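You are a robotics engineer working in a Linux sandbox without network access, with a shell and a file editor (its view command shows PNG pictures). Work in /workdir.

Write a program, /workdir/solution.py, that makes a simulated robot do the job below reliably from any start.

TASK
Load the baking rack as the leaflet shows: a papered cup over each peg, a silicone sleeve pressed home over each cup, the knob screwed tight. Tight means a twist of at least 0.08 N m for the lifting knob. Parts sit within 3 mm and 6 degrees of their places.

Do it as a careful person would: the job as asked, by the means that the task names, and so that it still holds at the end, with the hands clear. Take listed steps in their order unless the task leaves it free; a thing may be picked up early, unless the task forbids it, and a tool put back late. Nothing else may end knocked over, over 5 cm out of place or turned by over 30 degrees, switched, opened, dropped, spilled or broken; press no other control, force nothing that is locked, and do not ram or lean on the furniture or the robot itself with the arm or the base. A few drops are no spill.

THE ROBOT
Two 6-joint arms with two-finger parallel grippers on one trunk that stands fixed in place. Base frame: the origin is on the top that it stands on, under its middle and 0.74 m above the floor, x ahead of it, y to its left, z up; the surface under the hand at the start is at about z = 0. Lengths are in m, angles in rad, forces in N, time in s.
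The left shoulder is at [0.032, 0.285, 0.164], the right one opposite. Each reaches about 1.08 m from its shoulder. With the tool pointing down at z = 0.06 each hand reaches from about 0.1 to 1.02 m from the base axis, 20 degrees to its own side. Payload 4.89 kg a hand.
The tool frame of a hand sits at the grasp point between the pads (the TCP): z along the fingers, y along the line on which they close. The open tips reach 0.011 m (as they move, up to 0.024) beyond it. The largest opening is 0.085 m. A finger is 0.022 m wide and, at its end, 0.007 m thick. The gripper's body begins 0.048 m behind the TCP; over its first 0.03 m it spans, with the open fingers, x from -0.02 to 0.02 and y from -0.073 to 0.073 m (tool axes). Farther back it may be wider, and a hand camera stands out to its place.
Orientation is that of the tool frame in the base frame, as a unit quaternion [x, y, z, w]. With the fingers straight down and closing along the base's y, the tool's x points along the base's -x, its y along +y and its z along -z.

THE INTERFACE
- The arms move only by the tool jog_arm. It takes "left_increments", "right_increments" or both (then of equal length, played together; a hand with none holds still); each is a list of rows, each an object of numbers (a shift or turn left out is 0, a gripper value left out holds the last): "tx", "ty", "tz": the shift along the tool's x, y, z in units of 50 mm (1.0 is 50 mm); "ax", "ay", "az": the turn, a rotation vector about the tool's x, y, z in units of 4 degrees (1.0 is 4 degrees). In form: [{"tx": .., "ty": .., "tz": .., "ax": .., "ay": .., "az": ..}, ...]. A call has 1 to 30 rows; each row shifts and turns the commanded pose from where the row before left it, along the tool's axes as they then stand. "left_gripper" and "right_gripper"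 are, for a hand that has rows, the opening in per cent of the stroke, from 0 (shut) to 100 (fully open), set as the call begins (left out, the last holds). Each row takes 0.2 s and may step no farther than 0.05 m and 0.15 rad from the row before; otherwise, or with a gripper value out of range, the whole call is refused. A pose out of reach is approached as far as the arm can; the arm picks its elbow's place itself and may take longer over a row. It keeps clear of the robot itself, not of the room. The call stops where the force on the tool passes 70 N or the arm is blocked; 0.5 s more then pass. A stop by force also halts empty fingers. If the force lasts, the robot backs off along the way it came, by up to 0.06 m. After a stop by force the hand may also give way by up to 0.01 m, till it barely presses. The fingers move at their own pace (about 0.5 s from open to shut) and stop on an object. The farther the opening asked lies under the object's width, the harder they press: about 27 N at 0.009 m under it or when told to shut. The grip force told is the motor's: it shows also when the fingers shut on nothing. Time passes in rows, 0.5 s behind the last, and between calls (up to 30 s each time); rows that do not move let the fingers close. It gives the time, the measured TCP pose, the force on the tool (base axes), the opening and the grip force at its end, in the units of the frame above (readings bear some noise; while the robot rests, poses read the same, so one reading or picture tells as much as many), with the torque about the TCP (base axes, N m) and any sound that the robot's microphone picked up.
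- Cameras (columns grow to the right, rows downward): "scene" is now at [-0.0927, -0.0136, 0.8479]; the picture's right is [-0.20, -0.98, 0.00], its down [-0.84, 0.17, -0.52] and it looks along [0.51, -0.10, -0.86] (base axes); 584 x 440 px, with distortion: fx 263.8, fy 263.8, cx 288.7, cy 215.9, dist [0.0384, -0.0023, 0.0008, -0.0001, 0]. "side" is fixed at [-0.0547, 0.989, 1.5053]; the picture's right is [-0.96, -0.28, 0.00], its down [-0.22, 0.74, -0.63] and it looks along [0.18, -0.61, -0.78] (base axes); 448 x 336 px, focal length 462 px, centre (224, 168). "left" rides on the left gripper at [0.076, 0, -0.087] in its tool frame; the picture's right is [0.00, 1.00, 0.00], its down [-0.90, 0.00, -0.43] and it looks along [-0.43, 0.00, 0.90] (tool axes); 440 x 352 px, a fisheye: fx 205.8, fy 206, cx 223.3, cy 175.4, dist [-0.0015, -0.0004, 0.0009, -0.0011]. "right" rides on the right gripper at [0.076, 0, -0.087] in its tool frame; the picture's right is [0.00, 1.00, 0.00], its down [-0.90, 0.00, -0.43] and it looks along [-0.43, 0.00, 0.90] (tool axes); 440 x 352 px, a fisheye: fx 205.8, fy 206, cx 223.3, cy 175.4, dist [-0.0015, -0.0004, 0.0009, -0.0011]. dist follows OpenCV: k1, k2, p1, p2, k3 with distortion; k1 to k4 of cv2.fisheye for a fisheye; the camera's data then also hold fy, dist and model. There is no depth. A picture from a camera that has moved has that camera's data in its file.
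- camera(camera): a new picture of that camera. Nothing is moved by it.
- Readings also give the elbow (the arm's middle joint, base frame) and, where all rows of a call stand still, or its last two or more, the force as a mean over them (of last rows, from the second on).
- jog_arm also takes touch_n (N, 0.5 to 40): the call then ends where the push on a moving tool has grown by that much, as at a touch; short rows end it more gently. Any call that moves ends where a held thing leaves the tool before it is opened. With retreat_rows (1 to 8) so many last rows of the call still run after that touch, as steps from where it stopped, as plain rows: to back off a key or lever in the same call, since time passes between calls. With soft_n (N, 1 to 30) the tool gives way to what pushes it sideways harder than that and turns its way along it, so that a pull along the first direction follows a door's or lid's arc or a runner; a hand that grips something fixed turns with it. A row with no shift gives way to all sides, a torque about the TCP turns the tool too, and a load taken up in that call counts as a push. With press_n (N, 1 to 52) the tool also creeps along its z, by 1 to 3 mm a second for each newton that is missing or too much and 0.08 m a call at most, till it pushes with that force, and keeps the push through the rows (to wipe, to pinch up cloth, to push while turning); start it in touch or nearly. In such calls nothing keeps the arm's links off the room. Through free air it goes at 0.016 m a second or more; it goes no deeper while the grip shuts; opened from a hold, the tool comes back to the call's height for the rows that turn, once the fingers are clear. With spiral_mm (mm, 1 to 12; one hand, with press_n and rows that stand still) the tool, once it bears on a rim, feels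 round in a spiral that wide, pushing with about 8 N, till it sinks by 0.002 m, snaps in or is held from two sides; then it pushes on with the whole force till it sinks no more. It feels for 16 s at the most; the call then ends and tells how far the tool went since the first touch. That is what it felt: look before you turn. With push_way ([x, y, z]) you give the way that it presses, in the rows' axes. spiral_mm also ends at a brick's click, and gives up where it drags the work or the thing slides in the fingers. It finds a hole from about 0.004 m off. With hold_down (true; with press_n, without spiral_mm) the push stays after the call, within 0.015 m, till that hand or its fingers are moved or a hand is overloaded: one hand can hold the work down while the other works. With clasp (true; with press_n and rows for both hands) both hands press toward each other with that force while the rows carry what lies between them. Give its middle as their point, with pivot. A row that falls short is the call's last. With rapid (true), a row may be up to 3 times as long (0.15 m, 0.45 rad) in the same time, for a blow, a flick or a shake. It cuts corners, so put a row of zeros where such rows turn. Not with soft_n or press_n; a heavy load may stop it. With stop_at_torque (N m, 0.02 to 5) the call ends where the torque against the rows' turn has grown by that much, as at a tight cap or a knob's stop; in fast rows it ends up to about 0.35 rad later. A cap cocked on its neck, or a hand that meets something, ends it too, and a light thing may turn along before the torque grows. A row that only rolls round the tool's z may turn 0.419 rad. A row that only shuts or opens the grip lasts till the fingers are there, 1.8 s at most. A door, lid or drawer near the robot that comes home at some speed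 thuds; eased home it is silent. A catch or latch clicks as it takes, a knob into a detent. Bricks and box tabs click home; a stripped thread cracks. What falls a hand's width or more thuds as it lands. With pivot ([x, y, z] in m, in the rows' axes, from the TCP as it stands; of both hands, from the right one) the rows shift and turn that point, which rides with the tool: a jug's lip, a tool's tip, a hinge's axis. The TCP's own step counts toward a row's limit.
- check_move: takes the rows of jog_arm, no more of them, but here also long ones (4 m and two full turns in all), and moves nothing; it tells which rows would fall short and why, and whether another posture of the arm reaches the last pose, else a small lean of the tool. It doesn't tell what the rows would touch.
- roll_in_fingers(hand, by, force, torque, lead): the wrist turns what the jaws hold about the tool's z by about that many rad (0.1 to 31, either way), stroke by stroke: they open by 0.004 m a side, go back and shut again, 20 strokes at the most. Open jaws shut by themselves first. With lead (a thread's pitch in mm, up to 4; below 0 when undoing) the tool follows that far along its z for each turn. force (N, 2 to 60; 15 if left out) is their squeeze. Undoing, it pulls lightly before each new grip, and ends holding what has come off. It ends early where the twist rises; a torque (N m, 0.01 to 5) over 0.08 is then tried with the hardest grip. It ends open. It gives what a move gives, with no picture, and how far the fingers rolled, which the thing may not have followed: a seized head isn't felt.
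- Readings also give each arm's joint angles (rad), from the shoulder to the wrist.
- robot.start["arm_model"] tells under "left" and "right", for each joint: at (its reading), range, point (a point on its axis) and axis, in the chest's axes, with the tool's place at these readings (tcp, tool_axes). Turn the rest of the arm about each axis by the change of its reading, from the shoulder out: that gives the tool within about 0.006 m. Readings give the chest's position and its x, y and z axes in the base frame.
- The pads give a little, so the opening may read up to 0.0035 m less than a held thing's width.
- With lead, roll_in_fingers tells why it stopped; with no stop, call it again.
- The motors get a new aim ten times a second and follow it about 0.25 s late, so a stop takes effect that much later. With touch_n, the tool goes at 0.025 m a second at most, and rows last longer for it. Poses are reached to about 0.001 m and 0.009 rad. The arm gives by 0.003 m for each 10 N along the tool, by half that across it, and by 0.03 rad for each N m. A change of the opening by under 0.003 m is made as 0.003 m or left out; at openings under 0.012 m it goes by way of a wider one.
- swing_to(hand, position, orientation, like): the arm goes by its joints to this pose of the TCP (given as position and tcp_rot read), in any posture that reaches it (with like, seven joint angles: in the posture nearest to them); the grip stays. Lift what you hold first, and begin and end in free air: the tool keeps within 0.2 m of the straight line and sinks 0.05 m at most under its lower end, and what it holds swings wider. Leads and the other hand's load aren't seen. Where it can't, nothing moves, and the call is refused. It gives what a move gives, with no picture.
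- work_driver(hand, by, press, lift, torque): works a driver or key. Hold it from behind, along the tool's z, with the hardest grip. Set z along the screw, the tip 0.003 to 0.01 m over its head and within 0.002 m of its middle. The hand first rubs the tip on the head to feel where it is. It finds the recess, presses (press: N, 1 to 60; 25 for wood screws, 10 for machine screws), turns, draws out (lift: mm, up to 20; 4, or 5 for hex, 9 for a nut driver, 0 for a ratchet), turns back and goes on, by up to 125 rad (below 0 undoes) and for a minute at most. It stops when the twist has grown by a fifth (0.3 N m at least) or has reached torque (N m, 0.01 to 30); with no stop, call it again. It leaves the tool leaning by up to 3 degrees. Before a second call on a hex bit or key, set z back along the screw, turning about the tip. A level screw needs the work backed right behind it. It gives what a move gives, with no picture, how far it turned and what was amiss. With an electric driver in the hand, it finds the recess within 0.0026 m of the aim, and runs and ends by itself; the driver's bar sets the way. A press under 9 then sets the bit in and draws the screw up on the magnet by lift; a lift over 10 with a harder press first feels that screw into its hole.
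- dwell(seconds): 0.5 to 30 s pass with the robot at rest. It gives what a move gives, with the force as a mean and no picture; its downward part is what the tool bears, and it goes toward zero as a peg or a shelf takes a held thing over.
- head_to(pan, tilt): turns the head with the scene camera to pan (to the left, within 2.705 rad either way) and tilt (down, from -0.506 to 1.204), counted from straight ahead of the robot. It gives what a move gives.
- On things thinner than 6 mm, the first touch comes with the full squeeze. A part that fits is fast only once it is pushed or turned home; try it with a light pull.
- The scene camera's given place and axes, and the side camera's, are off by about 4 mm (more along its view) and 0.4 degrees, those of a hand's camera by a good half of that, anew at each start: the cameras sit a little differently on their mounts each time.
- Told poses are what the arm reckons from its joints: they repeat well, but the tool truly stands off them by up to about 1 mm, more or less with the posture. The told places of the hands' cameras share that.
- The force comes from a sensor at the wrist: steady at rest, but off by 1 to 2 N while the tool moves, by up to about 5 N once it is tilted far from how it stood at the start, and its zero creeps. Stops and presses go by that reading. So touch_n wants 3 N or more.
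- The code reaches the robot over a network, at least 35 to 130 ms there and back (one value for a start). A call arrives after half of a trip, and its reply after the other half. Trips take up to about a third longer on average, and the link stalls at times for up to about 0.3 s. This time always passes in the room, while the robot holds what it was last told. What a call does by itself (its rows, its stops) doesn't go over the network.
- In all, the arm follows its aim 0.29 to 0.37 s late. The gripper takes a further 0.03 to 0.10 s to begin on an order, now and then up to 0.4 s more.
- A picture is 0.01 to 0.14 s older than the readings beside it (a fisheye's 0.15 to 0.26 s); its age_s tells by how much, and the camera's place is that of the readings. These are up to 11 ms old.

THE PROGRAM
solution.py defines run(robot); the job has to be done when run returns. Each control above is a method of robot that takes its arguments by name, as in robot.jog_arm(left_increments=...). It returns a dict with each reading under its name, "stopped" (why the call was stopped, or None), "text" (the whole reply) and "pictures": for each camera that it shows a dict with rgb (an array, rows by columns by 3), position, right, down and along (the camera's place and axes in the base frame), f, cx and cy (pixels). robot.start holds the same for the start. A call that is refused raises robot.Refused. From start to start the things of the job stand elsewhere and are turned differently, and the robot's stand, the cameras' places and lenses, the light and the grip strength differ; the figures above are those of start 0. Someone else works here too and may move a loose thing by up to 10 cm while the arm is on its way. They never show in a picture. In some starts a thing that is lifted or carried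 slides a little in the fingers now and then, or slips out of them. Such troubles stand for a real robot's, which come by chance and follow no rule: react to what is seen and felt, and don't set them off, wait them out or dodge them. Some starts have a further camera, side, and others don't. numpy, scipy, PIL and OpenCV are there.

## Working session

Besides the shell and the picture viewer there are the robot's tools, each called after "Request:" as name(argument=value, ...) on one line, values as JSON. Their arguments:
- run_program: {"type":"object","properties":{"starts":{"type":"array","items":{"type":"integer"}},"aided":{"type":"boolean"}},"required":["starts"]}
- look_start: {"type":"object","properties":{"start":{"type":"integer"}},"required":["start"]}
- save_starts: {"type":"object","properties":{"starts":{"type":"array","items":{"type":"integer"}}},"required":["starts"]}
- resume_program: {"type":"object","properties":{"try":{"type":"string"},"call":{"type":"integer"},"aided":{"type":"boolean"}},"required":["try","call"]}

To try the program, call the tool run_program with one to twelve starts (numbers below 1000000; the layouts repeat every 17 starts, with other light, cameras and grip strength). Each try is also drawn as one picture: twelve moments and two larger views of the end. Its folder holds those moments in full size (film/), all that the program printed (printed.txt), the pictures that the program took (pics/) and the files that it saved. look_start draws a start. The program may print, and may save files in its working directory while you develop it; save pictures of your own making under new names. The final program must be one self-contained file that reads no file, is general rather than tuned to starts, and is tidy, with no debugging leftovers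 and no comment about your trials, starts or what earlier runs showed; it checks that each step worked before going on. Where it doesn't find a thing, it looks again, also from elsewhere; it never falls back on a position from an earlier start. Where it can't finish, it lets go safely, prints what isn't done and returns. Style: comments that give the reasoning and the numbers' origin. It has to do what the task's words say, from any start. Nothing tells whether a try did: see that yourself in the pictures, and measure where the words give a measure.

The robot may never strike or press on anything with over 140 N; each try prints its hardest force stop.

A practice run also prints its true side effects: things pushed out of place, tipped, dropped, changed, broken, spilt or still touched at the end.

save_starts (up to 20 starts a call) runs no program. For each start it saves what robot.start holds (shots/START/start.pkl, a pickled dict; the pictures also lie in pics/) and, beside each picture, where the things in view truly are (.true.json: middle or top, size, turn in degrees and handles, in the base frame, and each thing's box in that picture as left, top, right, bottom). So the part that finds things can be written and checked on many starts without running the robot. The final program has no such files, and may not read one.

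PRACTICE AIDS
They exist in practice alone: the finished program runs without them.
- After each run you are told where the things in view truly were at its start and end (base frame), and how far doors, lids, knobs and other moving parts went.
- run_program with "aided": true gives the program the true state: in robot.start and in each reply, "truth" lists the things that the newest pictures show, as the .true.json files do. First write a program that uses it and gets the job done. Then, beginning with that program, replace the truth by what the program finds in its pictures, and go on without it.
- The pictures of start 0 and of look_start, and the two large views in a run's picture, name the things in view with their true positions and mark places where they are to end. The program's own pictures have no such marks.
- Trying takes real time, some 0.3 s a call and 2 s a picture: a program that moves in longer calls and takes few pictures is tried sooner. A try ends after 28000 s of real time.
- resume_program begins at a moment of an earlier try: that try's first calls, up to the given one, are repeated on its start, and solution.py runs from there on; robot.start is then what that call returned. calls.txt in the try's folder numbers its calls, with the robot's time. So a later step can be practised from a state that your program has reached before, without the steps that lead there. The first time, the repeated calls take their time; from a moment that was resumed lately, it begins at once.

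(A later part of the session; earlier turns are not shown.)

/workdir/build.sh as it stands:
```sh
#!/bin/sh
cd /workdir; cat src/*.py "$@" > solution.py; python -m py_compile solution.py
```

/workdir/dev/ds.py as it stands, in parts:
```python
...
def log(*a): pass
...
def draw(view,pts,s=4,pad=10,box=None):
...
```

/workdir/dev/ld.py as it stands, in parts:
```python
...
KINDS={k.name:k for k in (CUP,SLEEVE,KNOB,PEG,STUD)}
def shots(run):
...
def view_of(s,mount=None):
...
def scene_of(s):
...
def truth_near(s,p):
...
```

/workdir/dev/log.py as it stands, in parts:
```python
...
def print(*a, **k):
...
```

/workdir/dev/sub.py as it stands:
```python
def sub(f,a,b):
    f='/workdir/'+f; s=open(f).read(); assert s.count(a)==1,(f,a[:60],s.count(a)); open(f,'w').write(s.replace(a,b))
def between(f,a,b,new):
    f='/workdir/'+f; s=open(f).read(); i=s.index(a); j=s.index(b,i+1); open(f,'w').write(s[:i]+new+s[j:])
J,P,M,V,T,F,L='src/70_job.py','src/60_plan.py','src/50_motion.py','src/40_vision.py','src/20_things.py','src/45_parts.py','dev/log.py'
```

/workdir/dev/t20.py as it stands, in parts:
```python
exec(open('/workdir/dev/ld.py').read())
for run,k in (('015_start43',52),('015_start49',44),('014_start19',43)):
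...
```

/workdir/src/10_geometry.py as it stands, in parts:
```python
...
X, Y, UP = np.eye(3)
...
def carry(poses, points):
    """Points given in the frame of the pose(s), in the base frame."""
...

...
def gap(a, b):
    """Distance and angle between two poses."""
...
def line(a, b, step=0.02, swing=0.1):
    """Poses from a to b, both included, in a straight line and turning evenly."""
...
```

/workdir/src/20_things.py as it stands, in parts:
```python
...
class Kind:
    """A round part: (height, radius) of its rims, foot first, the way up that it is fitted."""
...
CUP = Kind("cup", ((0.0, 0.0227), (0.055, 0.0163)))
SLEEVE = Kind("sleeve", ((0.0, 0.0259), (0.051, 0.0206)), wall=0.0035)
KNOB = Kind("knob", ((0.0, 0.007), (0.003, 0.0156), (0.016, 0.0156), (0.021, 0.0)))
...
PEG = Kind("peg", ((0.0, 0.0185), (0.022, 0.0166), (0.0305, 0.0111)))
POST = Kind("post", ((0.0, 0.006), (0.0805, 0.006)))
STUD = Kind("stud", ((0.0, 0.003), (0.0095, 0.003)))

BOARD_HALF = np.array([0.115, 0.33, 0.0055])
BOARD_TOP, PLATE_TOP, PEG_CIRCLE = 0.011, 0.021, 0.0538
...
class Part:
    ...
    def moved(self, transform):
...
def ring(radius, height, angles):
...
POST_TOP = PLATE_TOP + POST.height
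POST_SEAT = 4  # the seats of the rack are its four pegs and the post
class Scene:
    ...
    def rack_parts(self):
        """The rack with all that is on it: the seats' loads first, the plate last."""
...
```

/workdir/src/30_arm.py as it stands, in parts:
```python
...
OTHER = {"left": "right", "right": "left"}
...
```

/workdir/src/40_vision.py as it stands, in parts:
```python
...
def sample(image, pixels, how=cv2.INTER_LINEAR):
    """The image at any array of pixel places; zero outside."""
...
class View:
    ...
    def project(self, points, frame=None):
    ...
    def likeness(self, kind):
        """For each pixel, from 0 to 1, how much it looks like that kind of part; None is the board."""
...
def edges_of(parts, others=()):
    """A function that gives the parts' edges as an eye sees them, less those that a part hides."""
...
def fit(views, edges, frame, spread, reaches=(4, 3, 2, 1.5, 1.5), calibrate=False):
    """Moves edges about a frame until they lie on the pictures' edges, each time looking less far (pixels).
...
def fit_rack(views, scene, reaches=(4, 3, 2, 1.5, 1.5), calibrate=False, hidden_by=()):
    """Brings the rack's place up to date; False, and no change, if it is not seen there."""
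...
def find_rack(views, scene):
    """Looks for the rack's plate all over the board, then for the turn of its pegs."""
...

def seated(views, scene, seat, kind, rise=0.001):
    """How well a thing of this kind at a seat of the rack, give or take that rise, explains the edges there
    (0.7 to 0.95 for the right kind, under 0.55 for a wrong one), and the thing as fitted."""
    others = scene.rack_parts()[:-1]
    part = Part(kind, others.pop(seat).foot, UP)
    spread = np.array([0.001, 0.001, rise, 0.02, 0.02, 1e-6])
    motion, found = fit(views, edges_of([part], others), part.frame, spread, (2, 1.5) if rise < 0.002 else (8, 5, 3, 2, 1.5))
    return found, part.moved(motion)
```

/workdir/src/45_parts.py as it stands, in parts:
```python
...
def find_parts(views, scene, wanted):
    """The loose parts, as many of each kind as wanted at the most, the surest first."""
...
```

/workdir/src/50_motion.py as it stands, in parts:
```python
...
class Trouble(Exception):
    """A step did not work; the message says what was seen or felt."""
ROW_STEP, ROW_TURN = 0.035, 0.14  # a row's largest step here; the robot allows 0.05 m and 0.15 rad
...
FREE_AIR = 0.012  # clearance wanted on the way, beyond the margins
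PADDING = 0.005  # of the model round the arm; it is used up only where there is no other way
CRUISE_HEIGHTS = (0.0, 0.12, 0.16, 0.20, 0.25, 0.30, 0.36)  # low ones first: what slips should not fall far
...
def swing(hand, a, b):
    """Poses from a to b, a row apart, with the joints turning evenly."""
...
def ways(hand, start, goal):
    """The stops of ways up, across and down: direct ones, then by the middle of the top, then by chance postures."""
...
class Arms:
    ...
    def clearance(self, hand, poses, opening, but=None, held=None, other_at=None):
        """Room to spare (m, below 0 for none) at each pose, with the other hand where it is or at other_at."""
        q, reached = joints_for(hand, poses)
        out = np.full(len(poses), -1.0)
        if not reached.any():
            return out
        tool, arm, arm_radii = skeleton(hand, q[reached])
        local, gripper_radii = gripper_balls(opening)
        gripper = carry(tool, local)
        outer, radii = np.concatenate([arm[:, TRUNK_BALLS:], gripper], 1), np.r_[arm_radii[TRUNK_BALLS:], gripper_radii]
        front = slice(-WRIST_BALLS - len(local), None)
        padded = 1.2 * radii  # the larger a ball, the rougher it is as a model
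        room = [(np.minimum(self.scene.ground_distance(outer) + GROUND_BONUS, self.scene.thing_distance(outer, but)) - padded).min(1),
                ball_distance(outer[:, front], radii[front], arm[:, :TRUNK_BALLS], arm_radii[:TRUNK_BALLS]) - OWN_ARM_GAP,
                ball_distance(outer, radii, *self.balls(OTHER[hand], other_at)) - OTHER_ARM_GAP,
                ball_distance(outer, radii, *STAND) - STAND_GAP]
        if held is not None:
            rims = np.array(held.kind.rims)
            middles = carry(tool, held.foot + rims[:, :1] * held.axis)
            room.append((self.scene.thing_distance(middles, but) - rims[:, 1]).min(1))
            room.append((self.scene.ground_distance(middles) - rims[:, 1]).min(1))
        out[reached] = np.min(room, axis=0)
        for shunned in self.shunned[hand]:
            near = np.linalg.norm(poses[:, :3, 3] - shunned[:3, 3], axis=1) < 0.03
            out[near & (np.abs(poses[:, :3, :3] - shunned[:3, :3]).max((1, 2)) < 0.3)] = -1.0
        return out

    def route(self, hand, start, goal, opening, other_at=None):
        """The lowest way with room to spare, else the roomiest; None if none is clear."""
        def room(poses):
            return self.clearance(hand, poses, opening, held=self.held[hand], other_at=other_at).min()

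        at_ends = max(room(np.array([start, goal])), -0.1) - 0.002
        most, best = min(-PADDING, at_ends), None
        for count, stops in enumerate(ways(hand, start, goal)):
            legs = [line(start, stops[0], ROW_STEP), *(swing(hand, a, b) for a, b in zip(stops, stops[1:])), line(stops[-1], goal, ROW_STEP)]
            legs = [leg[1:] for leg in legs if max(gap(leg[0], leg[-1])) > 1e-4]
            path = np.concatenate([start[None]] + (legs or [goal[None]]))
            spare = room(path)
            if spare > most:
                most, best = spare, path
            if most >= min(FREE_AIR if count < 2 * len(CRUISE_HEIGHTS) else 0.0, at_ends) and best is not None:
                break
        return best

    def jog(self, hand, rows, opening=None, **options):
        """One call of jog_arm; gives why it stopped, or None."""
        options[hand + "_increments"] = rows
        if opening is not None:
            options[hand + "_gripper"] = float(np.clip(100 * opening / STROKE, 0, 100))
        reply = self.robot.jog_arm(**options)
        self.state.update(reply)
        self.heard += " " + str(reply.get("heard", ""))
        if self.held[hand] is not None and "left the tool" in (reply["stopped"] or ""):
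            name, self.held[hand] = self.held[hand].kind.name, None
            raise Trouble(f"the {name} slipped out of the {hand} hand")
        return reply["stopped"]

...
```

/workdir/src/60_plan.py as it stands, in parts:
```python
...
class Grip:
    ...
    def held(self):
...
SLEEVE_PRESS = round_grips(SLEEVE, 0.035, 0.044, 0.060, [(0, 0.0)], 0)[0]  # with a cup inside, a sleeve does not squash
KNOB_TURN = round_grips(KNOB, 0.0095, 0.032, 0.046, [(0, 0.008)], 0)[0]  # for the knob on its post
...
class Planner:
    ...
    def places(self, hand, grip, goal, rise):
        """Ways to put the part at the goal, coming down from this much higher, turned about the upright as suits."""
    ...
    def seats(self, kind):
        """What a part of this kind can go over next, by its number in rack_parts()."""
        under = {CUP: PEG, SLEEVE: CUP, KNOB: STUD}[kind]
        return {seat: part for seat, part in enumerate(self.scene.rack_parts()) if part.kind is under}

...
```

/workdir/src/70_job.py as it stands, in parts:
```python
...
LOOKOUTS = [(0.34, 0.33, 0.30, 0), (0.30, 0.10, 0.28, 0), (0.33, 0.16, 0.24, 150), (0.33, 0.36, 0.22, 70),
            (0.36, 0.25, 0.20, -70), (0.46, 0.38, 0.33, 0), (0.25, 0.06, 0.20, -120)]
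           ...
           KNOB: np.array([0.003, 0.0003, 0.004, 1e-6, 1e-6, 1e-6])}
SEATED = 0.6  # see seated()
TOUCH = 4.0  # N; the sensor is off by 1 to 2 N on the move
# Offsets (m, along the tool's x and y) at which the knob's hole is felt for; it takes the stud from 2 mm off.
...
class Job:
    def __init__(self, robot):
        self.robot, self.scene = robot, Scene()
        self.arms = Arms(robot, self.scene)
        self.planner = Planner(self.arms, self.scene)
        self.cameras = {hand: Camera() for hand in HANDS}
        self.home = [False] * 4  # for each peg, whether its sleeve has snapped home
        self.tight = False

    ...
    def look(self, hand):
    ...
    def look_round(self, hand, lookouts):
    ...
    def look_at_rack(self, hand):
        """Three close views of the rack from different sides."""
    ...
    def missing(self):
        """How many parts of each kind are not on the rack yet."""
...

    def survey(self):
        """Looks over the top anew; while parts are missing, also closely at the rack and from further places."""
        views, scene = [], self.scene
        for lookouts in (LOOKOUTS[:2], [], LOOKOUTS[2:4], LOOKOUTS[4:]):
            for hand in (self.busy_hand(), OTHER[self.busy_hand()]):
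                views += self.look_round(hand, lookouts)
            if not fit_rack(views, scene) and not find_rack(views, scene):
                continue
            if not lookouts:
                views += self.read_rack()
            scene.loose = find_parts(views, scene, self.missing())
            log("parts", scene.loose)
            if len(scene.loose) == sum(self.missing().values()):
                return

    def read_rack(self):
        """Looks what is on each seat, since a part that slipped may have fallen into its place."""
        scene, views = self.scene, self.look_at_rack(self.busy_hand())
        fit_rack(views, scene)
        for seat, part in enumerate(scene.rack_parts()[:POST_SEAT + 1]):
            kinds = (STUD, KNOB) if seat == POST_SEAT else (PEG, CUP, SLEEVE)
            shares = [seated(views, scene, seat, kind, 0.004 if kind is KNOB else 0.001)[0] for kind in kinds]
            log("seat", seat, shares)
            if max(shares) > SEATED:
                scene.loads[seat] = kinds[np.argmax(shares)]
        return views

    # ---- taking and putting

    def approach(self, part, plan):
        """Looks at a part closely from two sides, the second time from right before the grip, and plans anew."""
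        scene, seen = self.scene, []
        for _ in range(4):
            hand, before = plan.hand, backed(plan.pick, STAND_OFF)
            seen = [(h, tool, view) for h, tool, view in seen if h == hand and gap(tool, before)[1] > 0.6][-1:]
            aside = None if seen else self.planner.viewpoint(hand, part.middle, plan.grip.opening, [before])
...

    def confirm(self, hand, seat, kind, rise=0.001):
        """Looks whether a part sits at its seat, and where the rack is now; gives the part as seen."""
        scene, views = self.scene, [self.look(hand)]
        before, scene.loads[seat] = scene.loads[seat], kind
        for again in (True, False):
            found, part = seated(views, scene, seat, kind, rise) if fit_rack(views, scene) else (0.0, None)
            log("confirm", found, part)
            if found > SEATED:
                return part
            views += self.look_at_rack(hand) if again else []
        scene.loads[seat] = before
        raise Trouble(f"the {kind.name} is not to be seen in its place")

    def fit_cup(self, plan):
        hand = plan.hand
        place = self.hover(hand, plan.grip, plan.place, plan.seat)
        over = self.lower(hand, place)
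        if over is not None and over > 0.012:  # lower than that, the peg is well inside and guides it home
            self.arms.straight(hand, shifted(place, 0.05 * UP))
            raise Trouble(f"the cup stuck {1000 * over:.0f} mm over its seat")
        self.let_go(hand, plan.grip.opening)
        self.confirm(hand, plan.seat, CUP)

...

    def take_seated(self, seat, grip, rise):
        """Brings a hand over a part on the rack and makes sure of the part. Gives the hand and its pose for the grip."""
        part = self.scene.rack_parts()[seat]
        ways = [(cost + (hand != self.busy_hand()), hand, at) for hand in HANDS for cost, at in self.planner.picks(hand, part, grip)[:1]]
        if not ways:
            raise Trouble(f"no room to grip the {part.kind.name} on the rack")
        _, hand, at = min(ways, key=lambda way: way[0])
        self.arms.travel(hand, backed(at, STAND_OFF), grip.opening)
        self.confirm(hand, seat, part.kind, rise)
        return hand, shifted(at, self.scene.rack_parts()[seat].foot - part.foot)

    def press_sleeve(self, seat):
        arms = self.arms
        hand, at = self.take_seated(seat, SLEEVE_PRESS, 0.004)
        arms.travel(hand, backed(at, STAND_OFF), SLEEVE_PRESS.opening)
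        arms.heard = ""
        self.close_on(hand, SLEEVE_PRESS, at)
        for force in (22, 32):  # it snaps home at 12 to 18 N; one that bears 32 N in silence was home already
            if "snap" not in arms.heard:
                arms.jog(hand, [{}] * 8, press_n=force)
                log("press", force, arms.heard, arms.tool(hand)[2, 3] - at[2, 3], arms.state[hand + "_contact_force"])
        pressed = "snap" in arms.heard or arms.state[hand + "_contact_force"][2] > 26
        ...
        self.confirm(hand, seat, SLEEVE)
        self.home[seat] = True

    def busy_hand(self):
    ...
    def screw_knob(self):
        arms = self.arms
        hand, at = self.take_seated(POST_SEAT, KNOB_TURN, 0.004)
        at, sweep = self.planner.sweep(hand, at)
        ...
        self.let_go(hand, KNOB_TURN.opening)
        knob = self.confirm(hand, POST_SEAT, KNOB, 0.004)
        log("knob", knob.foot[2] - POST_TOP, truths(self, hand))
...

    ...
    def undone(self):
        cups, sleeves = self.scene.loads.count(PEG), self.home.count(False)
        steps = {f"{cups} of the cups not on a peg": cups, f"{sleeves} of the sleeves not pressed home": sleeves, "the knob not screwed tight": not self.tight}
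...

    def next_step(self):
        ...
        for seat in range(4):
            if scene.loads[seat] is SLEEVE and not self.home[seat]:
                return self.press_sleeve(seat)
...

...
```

```bash
cd /workdir && cat > /tmp/e1.py <<'EOF'
exec(open('/workdir/dev/sub.py').read())
between(M,'    def route(self','    def jog(self','''    def route(self, hand, start, goal, opening, other_at=None):
        """The lowest way with room to spare, else the roomiest; None if none is clear."""
        def room(*legs):  # halfway between the rows too, or the thin post could slip through
            poses = np.concatenate([*legs, *((leg[1:] + leg[:-1]) / 2 for leg in legs)])
            return self.clearance(hand, poses, opening, held=self.held[hand], other_at=other_at).min()

        at_ends = max(room(start[None], goal[None]), -0.1) - 0.002
        most, best = min(-PADDING, at_ends), None
        for count, stops in enumerate(ways(hand, start, goal)):
            up, down = line(start, stops[0], ROW_STEP), line(stops[-1], goal, ROW_STEP)
            over = [swing(hand, a, b) for a, b in zip(stops, stops[1:])]
            spare, upright = room(*over), room(up, down)
            if upright < at_ends:  # straight up and down, no more room is asked for than the ends have
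                spare = min(spare, upright)
            if spare > most:
                legs = [leg[1:] for leg in (up, *over, down) if max(gap(leg[0], leg[-1])) > 1e-4]
                most, best = spare, np.concatenate([start[None]] + (legs or [goal[None]]))
            if best is not None and most >= (FREE_AIR if count < 2 * len(CRUISE_HEIGHTS) else min(0.0, at_ends)):
                break
        return best

''')
sub(M,'''            rims = np.array(held.kind.rims)
''','''            # Balls on the part's axis: they reach some 2 cm past its ends, as it may if it slides.
            rims = np.array([*held.kind.rims, (held.kind.height / 2, held.kind.radius)])
''')
EOF
python /tmp/e1.py && python dev/t20.py | cut -c1-300; grep -n -B6 -A22 "not to be seen in its" runs/015_start37/log.txt | cut -c1-250
```

```text
015_start43 27 ['sleeve', 'cup', 'sleeve', 'sleeve', 'stud']
 rows z [0.114 0.143 0.171 0.2   0.216 0.232 0.246 0.258 0.27  0.28  0.276 0.271 0.267 0.262 0.257 0.252 0.247 0.242 0.236 0.231 0.225 0.219 0.213 0.206 0.2   0.179 0.158]
 y [-0.229 -0.229 -0.229 -0.229 -0.22  -0.209 -0.197 -0.183 -0.167 -0.15  -0.138 -0.125 -0.113 -0.1   -0.087 -0.075 -0.063 -0.05  -0.038 -0.026 -0.014 -0.002  0.009  0.02
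  0.031  0.031  0.031]
 model room [ 0.016  0.024  0.022  0.02   0.017  0.014  0.014  0.015  0.018  0.023  0.024  0.025  0.027  0.029  0.032  0.035  0.039  0.043  0.048  0.042  0.03   0.021  0.017  0.021
  0.032  0.016 -0.006]
 true room fine min 0.02165004092465747 foot z at goal [0.2729 0.0396 0.0964]
['260 403.5 s jog_arm', '261 406.1 s jog_arm', '262 407.2 s dwell', '263 407.2 s camera']
015_start49 14 ['cup', 'cup', 'sleeve', 'sleeve', 'stud']
 rows z [0.115 0.143 0.172 0.2   0.204 0.207 0.209 0.209 0.209 0.207 0.204 0.2   0.179 0.158]
 y [-0.153 -0.153 -0.153 -0.153 -0.134 -0.114 -0.092 -0.07  -0.046 -0.022  0.003  0.028  0.028  0.028]
 model room [ 0.017  0.012  0.006  0.001  0.003  0.008  0.015  0.025  0.031  0.017  0.016  0.032  0.016 -0.005]
 true room fine min 0.021986977681538872 foot z at goal [0.2724 0.0366 0.0971]
['221 361.2 s jog_arm', '222 363.3 s jog_arm', '223 364.5 s dwell', '224 364.6 s camera']
014_start19 38 ['sleeve', 'cup', 'sleeve', 'sleeve', 'stud']
 rows z [0.112 0.141 0.171 0.2   0.208 0.216 0.224 0.231 0.238 0.244 0.25  0.256 0.26  0.265 0.269 0.272 0.275 0.277 0.278 0.28  0.28  0.276 0.271 0.267 0.262 0.257 0.252 0.247
 0.242 0.236 0.231 0.225 0.219 0.213 0.206 0.2   0.18  0.159]
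 y [-0.328 -0.328 -0.328 -0.328 -0.323 -0.317 -0.311 -0.305 -0.297 -0.289 -0.28  -0.271 -0.26  -0.249 -0.237 -0.225 -0.211 -0.197 -0.182 -0.166 -0.15  -0.138 -0.126 -0.113
 -0.101 -0.089 -0.076 -0.064 -0.052 -0.04  -0.028 -0.016 -0.005  0.006  0.017  0.028  0.028  0.028]
 model room [ 0.014  0.029  0.039  0.043  0.043  0.045  0.046  0.049  0.052  0.054  0.046  0.04   0.034  0.029  0.025  0.022  0.02   0.019  0.02   0.021  0.023  0.024  0.025  0.026
  0.029  0.031  0.034  0.038  0.042  0.047  0.042  0.03   0.021  0.017  0.02   0.029  0.017 -0.004]
 true room fine min 0.01871387798902592 foot z at goal [0.2739 0.0355 0.0981]
['217 371.8 s jog_arm', '218 374.9 s jog_arm', '219 376.0 s dwell', '220 376.1 s camera']
24-144s c87 p21 fit_rack 0.6854 [0.2599 0.1002]
25-150s c90 p21 lower -0.0005 True [0.2 -0.3 0.6]
26-154s c94 p22 fit_rack 0.7048 [0.2601 0.1004]
27-154s c94 p22 confirm 0.5049 <cup [298, 62, 49] 1d>
28-163s c103 p25 fit_rack 0.6602 [0.26 0.1004]
29-163s c103 p25 confirm 0.5657 <cup [298, 62, 49] 1d>
30:163s c103 p25 !! Mishap: the cup is not to be seen in its place.
31-182s c116 p29 fit_rack 0.692 [0.2598 0.1001]
32-182s c116 p29 parts [<knob [214, -191, 21] 0d> <sleeve [328, -53, 37] 0d> <sleeve [168, -42, 36] 0d> <cup [101, 277, 16] 96d> <sleeve [346, -204, 37] 0d> <sleeve [235, -277, 26] 0d> <cup [297, 54, 45] 15d>]
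33-196s c123 p31 close <cup [301, 62, 42] 164d> 0.5297 [0.7061] [0.332]
34-200s c126 p32 close <cup [300, 53, 39] 0d> 0.6039 [0] [0]
35-203s c129 p33 close <cup [301, 61, 43] 163d> 0.5217 [0.7022] [0.3765]
36-206s c132 p34 close <cup [312, 63, 46] 41d> 0.4294 [0.3476] [0.0628]
37-206s c132 p34 !! Mishap: the cup is not where it was seen.
38-223s c145 p38 fit_rack 0.7821 [0.2596 0.1001]
39-223s c145 p38 parts [<knob [214, -191, 21] 0d> <sleeve [328, -53, 37] 0d> <cup [101, 277, 16] 96d> <sleeve [167, -42, 36] 0d> <sleeve [235, -276, 26] 0d> <sleeve [346, -203, 37] 0d>]
40-223s c145 p38 fit_rack 0.7132 [0.2596 0.1001]
41-239s c154 p41 fit_rack 0.7609 [0.2595 0.0984]
42-239s c154 p41 seat 0 [0.1695 0.7839 0.2686]
43-239s c154 p41 seat 1 [0.1939 0.7912 0.2431]
44-239s c154 p41 seat 2 [0.7754 0.0369 0.0337]
45-239s c154 p41 seat 3 [0.1576 0.735 0.268]
46-239s c154 p41 seat 4 [0.4664 0.1323]
47-239s c154 p41 parts [<knob [213, -191, 22] 0d> <sleeve [167, -43, 37] 0d> <sleeve [328, -54, 37] 0d> <cup [101, 275, 18] 96d> <sleeve [235, -277, 26] 0d> <sleeve [346, -204, 37] 0d>]
48-258s c161 p43 close <cup [101, 275, 19] 96d> 0.7795 [0.8542] [1]
49-258s c161 p43 plan left 115 None
50-263s c164 p43 grip left cup 115 0.0403 None
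51-266s c168 p44 held 0.8584 [-0.0028 -0.0004 0.0039] 2.384 <cup [180, 239, 71] 96d>
52-272s c171 p44 lower -0.0009 True [-0.2 -0.2 -0.4]
```

```bash
cd /workdir && cat > dev/t21.py <<'EOF'
exec(open('/workdir/dev/ld.py').read())
S=shots('015_start37'); ims=[]
for k in (21,22,23,24):
    s=S[k]; v=view_of(s); sc=scene_of(s)
    seat=int(np.argmin([np.linalg.norm(p.foot[:2]-[.298,.062]) for p in sc.rack_parts()[:4]]))
    print(k,[ (kind.name, round(seated([v],sc,seat,kind)[0],2)) for kind in (PEG,CUP,SLEEVE)], truth_near(s,sc.rack_parts()[seat]) and truth_near(s,sc.rack_parts()[seat])['centre'])
    f,p=seated([v],sc,seat,CUP)
    o=sc.rack_parts()[:-1]; o.pop(seat)
    pts=edges_of([p],o)(v.eye)[0]
    ims+= [draw(v,pts,s=4,pad=20), draw(v,pts[:0].reshape(0,3) if 0 else pts[:1],s=4,box=(np.clip(v.project(pts).min(0).astype(int)-20,0,400),v.project(pts).max(0).astype(int)+20))]
import inspect; print(inspect.signature(mont))
H=max(i.shape[0] for i in ims); W=max(i.shape[1] for i in ims)
ims=[cv2.copyMakeBorder(i,0,H-i.shape[0],0,W-i.shape[1],0) for i in ims]
cv2.imwrite('v/s37.png',np.vstack([np.hstack(ims[:4]),np.hstack(ims[4:])]))
EOF
python dev/t21.py
```

```text
21 [('peg', np.float32(0.11)), ('cup', np.float32(0.5)), ('sleeve', np.float32(0.15))] None
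22 [('peg', np.float32(0.11)), ('cup', np.float32(0.6)), ('sleeve', np.float32(0.24))] [0.299, 0.062, 0.048]
23 [('peg', np.float32(0.09)), ('cup', np.float32(0.66)), ('sleeve', np.float32(0.3))] [0.299, 0.062, 0.048]
24 [('peg', np.float32(0.07)), ('cup', np.float32(0.65)), ('sleeve', np.float32(0.21))] [0.299, 0.062, 0.048]
(ims, cols, path, scale=1)
```

View /workdir/v/s37.png

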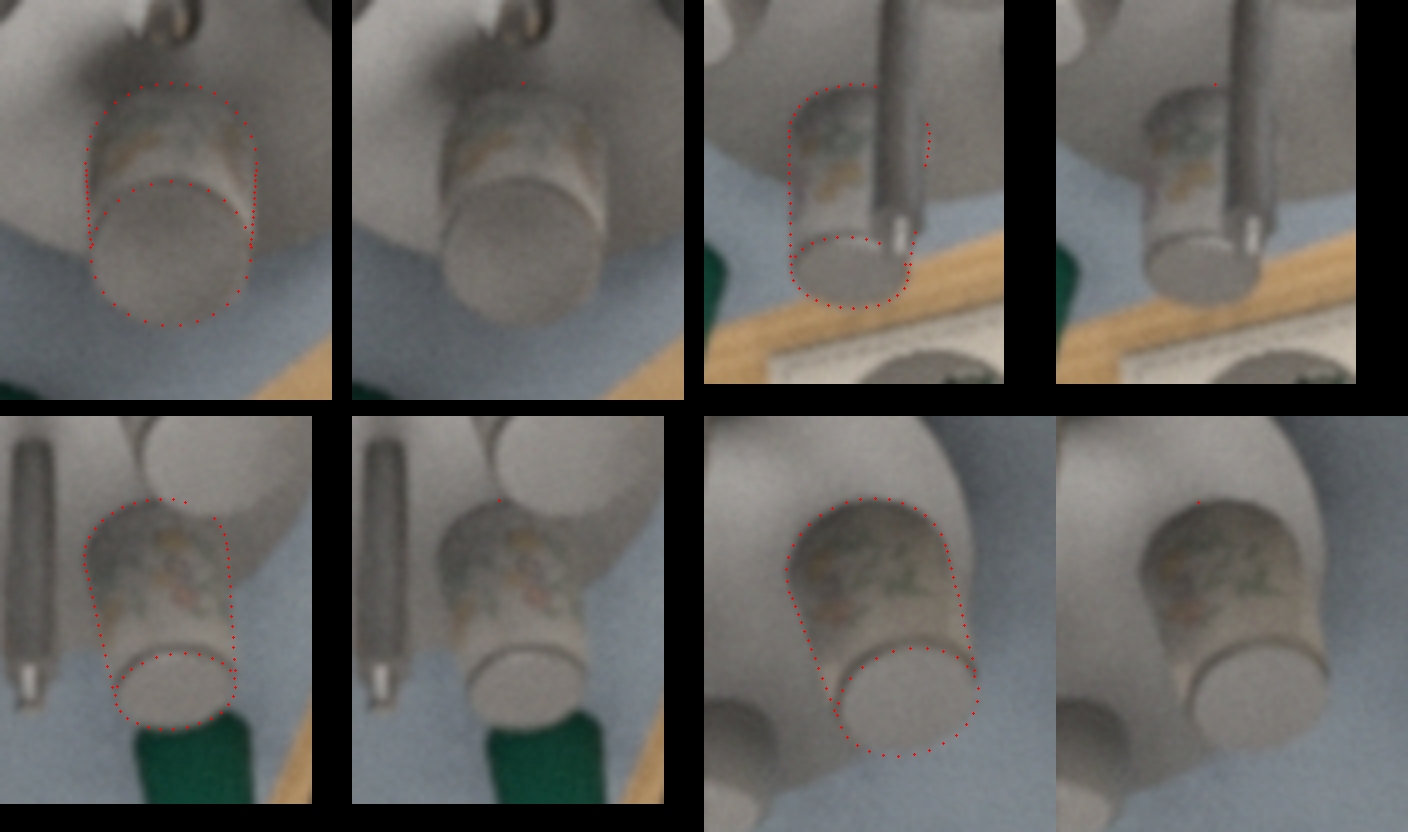

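```bash
cd /workdir && cat > dev/t22.py <<'EOF'
exec(open('/workdir/dev/ld.py').read())
import re,collections
R=collections.defaultdict(list)
for d in sorted(glob.glob('/workdir/runs/01[45]_start*')):
    run=d.split('/')[-1]; S=shots(run); last=None
    for l in open(d+'/log.txt'):
        m=re.search(r'p(\d+) fit_rack (\S+)',l)
        if m: R['rack'].append((float(m[2]),))
        m=re.search(r'p(\d+) confirm (\S+) <(\w+) \[(-?\d+), (-?\d+), (-?\d+)',l)
        if not m: continue
        s=S[int(m[1])-1]; v=view_of(s); sc=scene_of(s); kind=KINDS[m[3]]
        seat=4 if kind is KNOB else int(np.argmin([np.linalg.norm(p.foot[:2]-np.array([int(m[4]),int(m[5])])/1000) for p in sc.rack_parts()[:4]]))
        sc.loads[seat]=kind; fit_rack([v],sc)
        kinds=(STUD,KNOB) if seat==4 else (PEG,CUP,SLEEVE)
        R[kind.name].append([seated([v],sc,seat,k,0.004 if k is not CUP and k is kind else 0.001)[0] for k in kinds])
        for o in range(5):
            if o!=seat and sc.loads[o] in (PEG,STUD) :
                kinds=(STUD,KNOB) if o==4 else (PEG,CUP,SLEEVE)
                if np.random.rand()<.3: R[sc.loads[o].name].append([seated([v],sc,o,k,0.004 if k is KNOB else 0.001)[0] for k in kinds])
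for k,v in R.items():
    v=np.array(v); print(k,len(v),'min',v.min(0),'p5',np.percentile(v,5,axis=0),'p95',np.percentile(v,95,axis=0),'max',v.max(0))
    if k!='rack':
        i={'peg':0,'cup':1,'sleeve':2,'stud':0,'knob':1}[k]; print('   least margin',np.sort(v[:,i]-np.delete(v,i,1).max(1))[:5])
print(np.sort(np.array(R['rack']).ravel())[:25])
EOF
python dev/t22.py
```

```text
rack 634 min [0.089] p5 [0.6667] p95 [0.8665] max [0.9152]
cup 109 min [0.0262 0.4801 0.1386] p5 [0.0716 0.5364 0.1577] p95 [0.2564 0.9131 0.2924] max [0.3078 0.9595 0.3194]
   least margin [0.2808 0.3001 0.3022 0.3049 0.3075]
peg 41 min [0.4689 0.0032 0.0204] p5 [0.4888 0.0045 0.0325] p95 [0.8669 0.1157 0.1294] max [0.8724 0.2235 0.2043]
   least margin [0.2653 0.3532 0.3742 0.4045 0.4125]
stud 90 min [0.0864 0.    ] p5 [0.1742 0.    ] p95 [0.55  0.403] max [0.5719 0.5795]
   least margin [-0.3205 -0.3189 -0.2516 -0.1958 -0.1799]
sleeve 182 min [0.0689 0.2968 0.708 ] p5 [0.0888 0.3349 0.7208] p95 [0.196  0.5086 0.9251] max [0.2546 0.5381 0.9706]
   least margin [0.2123 0.2313 0.2316 0.2387 0.25  ]
knob 44 min [0.   0.64] p5 [0.0025 0.6712] p95 [0.1358 0.8083] max [0.14   0.8211]
   least margin [0.5736 0.577  0.5906 0.5974 0.6018]
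[0.089  0.1394 0.337  0.5957 0.6176 0.6189 0.6196 0.6254 0.6275 0.6282 0.6284 0.6329 0.637  0.6372 0.6416 0.6454 0.6455 0.6484 0.6512 0.6514 0.6526 0.6549 0.6577 0.6591
 0.6592]
```

```bash
cd /workdir && cat > /tmp/e2.py <<'EOF'
exec(open('/workdir/dev/sub.py').read())
s=open('/workdir/'+V).read(); i=s.index('def seated(')
open('/workdir/'+V,'w').write(s[:i]+'''def load_at(views, scene, seat):
    """The thing at a seat of the rack: of the kinds that can be there, the one whose edges are found best, or None.
    The right kind scores 0.5 (grey on grey, in the hand's shadow) to 0.95, and at least 0.2 more than a wrong one."""
    others = scene.rack_parts()[:-1]
    foot, fits = others.pop(seat).foot, []
    for kind in (STUD, KNOB) if seat == POST_SEAT else (PEG, CUP, SLEEVE):
        part, proud = Part(kind, foot, UP), kind in (SLEEVE, KNOB)  # until home, these stand some millimetres higher
        spread = np.array([0.001, 0.001, 0.004 if proud else 0.001, 0.02, 0.02, 1e-6])
        motion, found = fit(views, edges_of([part], others), part.frame, spread, (8, 5, 3, 2, 1.5) if proud else (2, 1.5))
        fits.append((found, part.moved(motion)))
    log("load_at", seat, np.array([found for found, _ in fits]))
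    found, part = max(fits, key=lambda result: result[0])
    return part if found > 0.42 else None
''')
sub(J,'SEATED = 0.6  # see seated()\n','')
between(J,'    def survey(self):','    # ---- taking and putting','''    def survey(self):
        """Looks over the top and at the rack anew; while parts are missing, also from further places."""
        views, scene = [], self.scene
        for lookouts in (LOOKOUTS[:2], LOOKOUTS[2:4], LOOKOUTS[4:]):
            for hand in (self.busy_hand(), OTHER[self.busy_hand()]):
                views += self.look_round(hand, lookouts)
            if fit_rack(views, scene) or find_rack(views, scene):
                views += self.read_rack()
                scene.loose = find_parts(views, scene, self.missing())
                log("parts", scene.loose)
                if len(scene.loose) == sum(self.missing().values()):
                    return

    def read_rack(self):
        """Looks what is on each seat, since a part may have fallen into its place or out of it."""
        scene, views = self.scene, self.look_at_rack(self.busy_hand())
        fit_rack(views, scene)
        for seat in range(POST_SEAT + 1):
            part = None if seat in self.home else load_at(views, scene, seat)
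            if part is not None or (seat == POST_SEAT):
                scene.loads[seat] = STUD if part is None else part.kind
        return views

''')
between(J,'    def confirm(self','    def fit_cup','''    def confirm(self, hand, seat, kind):
        """Looks whether a part sits at its seat, and where the rack is now; gives the part as seen."""
        scene, views = self.scene, [self.look(hand)]
        scene.loads[seat] = kind
        for again in (True, False):
            part = load_at(views, scene, seat) if fit_rack(views, scene) else None
            log("confirm", part)
            if part is not None and part.kind is kind:
                return part
            views += self.look_at_rack(hand) if again else []
        scene.loads[seat] = GOES_OVER[kind]
        raise Trouble(f"the {kind.name} is not to be seen in its place")

''')
sub(J,'def take_seated(self, seat, grip, rise):','def take_seated(self, seat, grip):')
sub(J,'self.confirm(hand, seat, part.kind, rise)','self.confirm(hand, seat, part.kind)')
sub(J,'self.take_seated(seat, SLEEVE_PRESS, 0.004)','self.take_seated(seat, SLEEVE_PRESS)')
sub(J,'self.take_seated(POST_SEAT, KNOB_TURN, 0.004)','self.take_seated(POST_SEAT, KNOB_TURN)')
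sub(J,'self.confirm(hand, POST_SEAT, KNOB, 0.004)','self.confirm(hand, POST_SEAT, KNOB)')
sub(J,'self.home = [False] * 4  # for each peg, whether its sleeve has snapped home','self.home = set()  # the seats whose sleeves have snapped home')
sub(J,'self.home[seat] = True','self.home.add(seat)')
sub(J,'self.home.count(False)','4 - len(self.home)')
sub(J,'and not self.home[seat]:','and seat not in self.home:')
sub(J,'''            if part is not None or (seat == POST_SEAT):
                scene.loads[seat] = STUD if part is None else part.kind
''','''            if part is not None:
                scene.loads[seat] = part.kind
''')
sub(P,'''        under = {CUP: PEG, SLEEVE: CUP, KNOB: STUD}[kind]
        return {seat: part for seat, part in enumerate(self.scene.rack_parts()) if part.kind is under}''','''        return {seat: part for seat, part in enumerate(self.scene.rack_parts()) if part.kind is GOES_OVER[kind]}''')
sub(T,'''STUD = Kind("stud", ((0.0, 0.003), (0.0095, 0.003)))
''','''STUD = Kind("stud", ((0.0, 0.003), (0.0095, 0.003)))
GOES_OVER = {CUP: PEG, SLEEVE: CUP, KNOB: STUD}  # in the leaflet's order
''')
sub(M,'''        at_ends = max(room(start[None], goal[None]), -0.1) - 0.002
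        most, best = min(-PADDING, at_ends), None
''','''        at_ends = [max(room(end[None]), -0.1) - 0.002 for end in (start, goal)]
        most, best = min(-PADDING, *at_ends), None
''')
sub(M,'''            spare, upright = room(*over), room(up, down)
            if upright < at_ends:  # straight up and down, no more room is asked for than the ends have
                spare = min(spare, upright)
''','''            # Straight up and down, no more room is asked for than there is at that end.
            spare = min([room(*over)] + [left for left, at_end in zip((room(up), room(down)), at_ends) if left < at_end])
''')
sub(M,'min(0.0, at_ends))','min(0.0, *at_ends))')
EOF
python /tmp/e2.py && python dev/t20.py | grep -E "start|true room" | cut -c1-200; grep -n "seated\b\|SEATED\|\.home" src/*.py dev/log.py | cut -c1-170
```

```text
015_start43 27 ['sleeve', 'cup', 'sleeve', 'sleeve', 'stud']
 true room fine min 0.02165004092465747 foot z at goal [0.2729 0.0396 0.0964]
015_start49 14 ['cup', 'cup', 'sleeve', 'sleeve', 'stud']
 true room fine min 0.021986977681538872 foot z at goal [0.2724 0.0366 0.0971]
014_start19 38 ['sleeve', 'cup', 'sleeve', 'sleeve', 'stud']
 true room fine min 0.01871387798902592 foot z at goal [0.2739 0.0355 0.0981]
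src/70_job.py:28:        self.home = set()  # the seats whose sleeves have snapped home
src/70_job.py:105:            part = None if seat in self.home else load_at(views, scene, seat)
src/70_job.py:284:    def take_seated(self, seat, grip):
src/70_job.py:297:        hand, at = self.take_seated(seat, SLEEVE_PRESS)
src/70_job.py:310:        self.home.add(seat)
src/70_job.py:356:        hand, at = self.take_seated(POST_SEAT, KNOB_TURN)
src/70_job.py:380:        cups, sleeves = self.scene.loads.count(PEG), 4 - len(self.home)
src/70_job.py:387:            if scene.loads[seat] is SLEEVE and seat not in self.home:
dev/log.py:25:                    mount=j.cameras[h].mount, hue=j.cameras[h].board_hue, board=sc.board, leaflet=sc.leaflet, rack=sc.rack, on_peg=[x.name for x in sc.loads
```

```bash
cd /workdir && cat > dev/t23.py <<'EOF'
exec(open('/workdir/dev/ld.py').read())
import re,collections
R=collections.defaultdict(list); last=[None]
def log(*a):
    if a[0]=='load_at': last[0]=a[2]
rng=np.random.default_rng(0)
def dark(views,sc):
    pts=carry(sc.rack,ring(0.011,POST_TOP+0.016,np.arange(12)*np.pi/6)); n=d=0
    for v in views:
        u=v.project(pts); f=sample(v.free,u); n+=(sample(v.likeness(KNOB),u)*f).sum(); d+=f.sum()
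    return n/max(d,1)
for d in sorted(glob.glob('/workdir/runs/01[45]_start*')):
    run=d.split('/')[-1]; S=shots(run); groups=collections.defaultdict(list)
    for l in open(d+'/log.txt'):
        m=re.search(r'p(\d+) confirm (\S+) <(\w+) \[(-?\d+), (-?\d+), (-?\d+)',l)
        if not m: continue
        s=S[int(m[1])-1]; v=view_of(s); sc=scene_of(s); kind=KINDS[m[3]]
        seat=4 if kind is KNOB else int(np.argmin([np.linalg.norm(p.foot[:2]-np.array([int(m[4]),int(m[5])])/1000) for p in sc.rack_parts()[:4]]))
        sc.loads[seat]=kind; fit_rack([v],sc)
        load_at([v],sc,seat); R[kind.name].append(np.r_[last[0],dark([v],sc)] if seat==4 else last[0])
        if seat!=4:
            load_at([v],sc,4); R['stud'].append(np.r_[last[0],dark([v],sc)])
            groups[kind.name].append((v,sc))
    for k,g in groups.items():
        vs=[v for v,_ in g[-3:]]; load_at(vs,g[-1][1],4); R['stud3'].append(np.r_[last[0],dark(vs,g[-1][1])])
for k,v in R.items():
    v=np.array(v); print(k,len(v),'min',v.min(0),'p5',np.percentile(v,5,axis=0),'p95',np.percentile(v,95,axis=0),'max',v.max(0))
EOF
python dev/t23.py
```

```text
cup 109 min [0.0262 0.4801 0.1443] p5 [0.0716 0.5364 0.1622] p95 [0.2564 0.9131 0.3461] max [0.3078 0.9595 0.468 ]
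stud 291 min [0.0864 0.     0.    ] p5 [0.1776 0.     0.0073] p95 [0.55   0.3779 0.5414] max [0.6    0.5843 0.6642]
sleeve 182 min [0.0689 0.2968 0.708 ] p5 [0.0888 0.3349 0.7208] p95 [0.196  0.5086 0.9251] max [0.2546 0.5381 0.9706]
knob 44 min [0.     0.64   0.9902] p5 [0.0025 0.6712 0.9992] p95 [0.1358 0.8083 1.    ] max [0.14   0.8211 1.    ]
stud3 47 min [0.2561 0.0316 0.0929] p5 [0.3719 0.0448 0.1058] p95 [0.7896 0.302  0.4492] max [0.8417 0.3297 0.4842]
```

```bash
cd /workdir && ./build.sh dev/log.py
```

```text
(no output)
```

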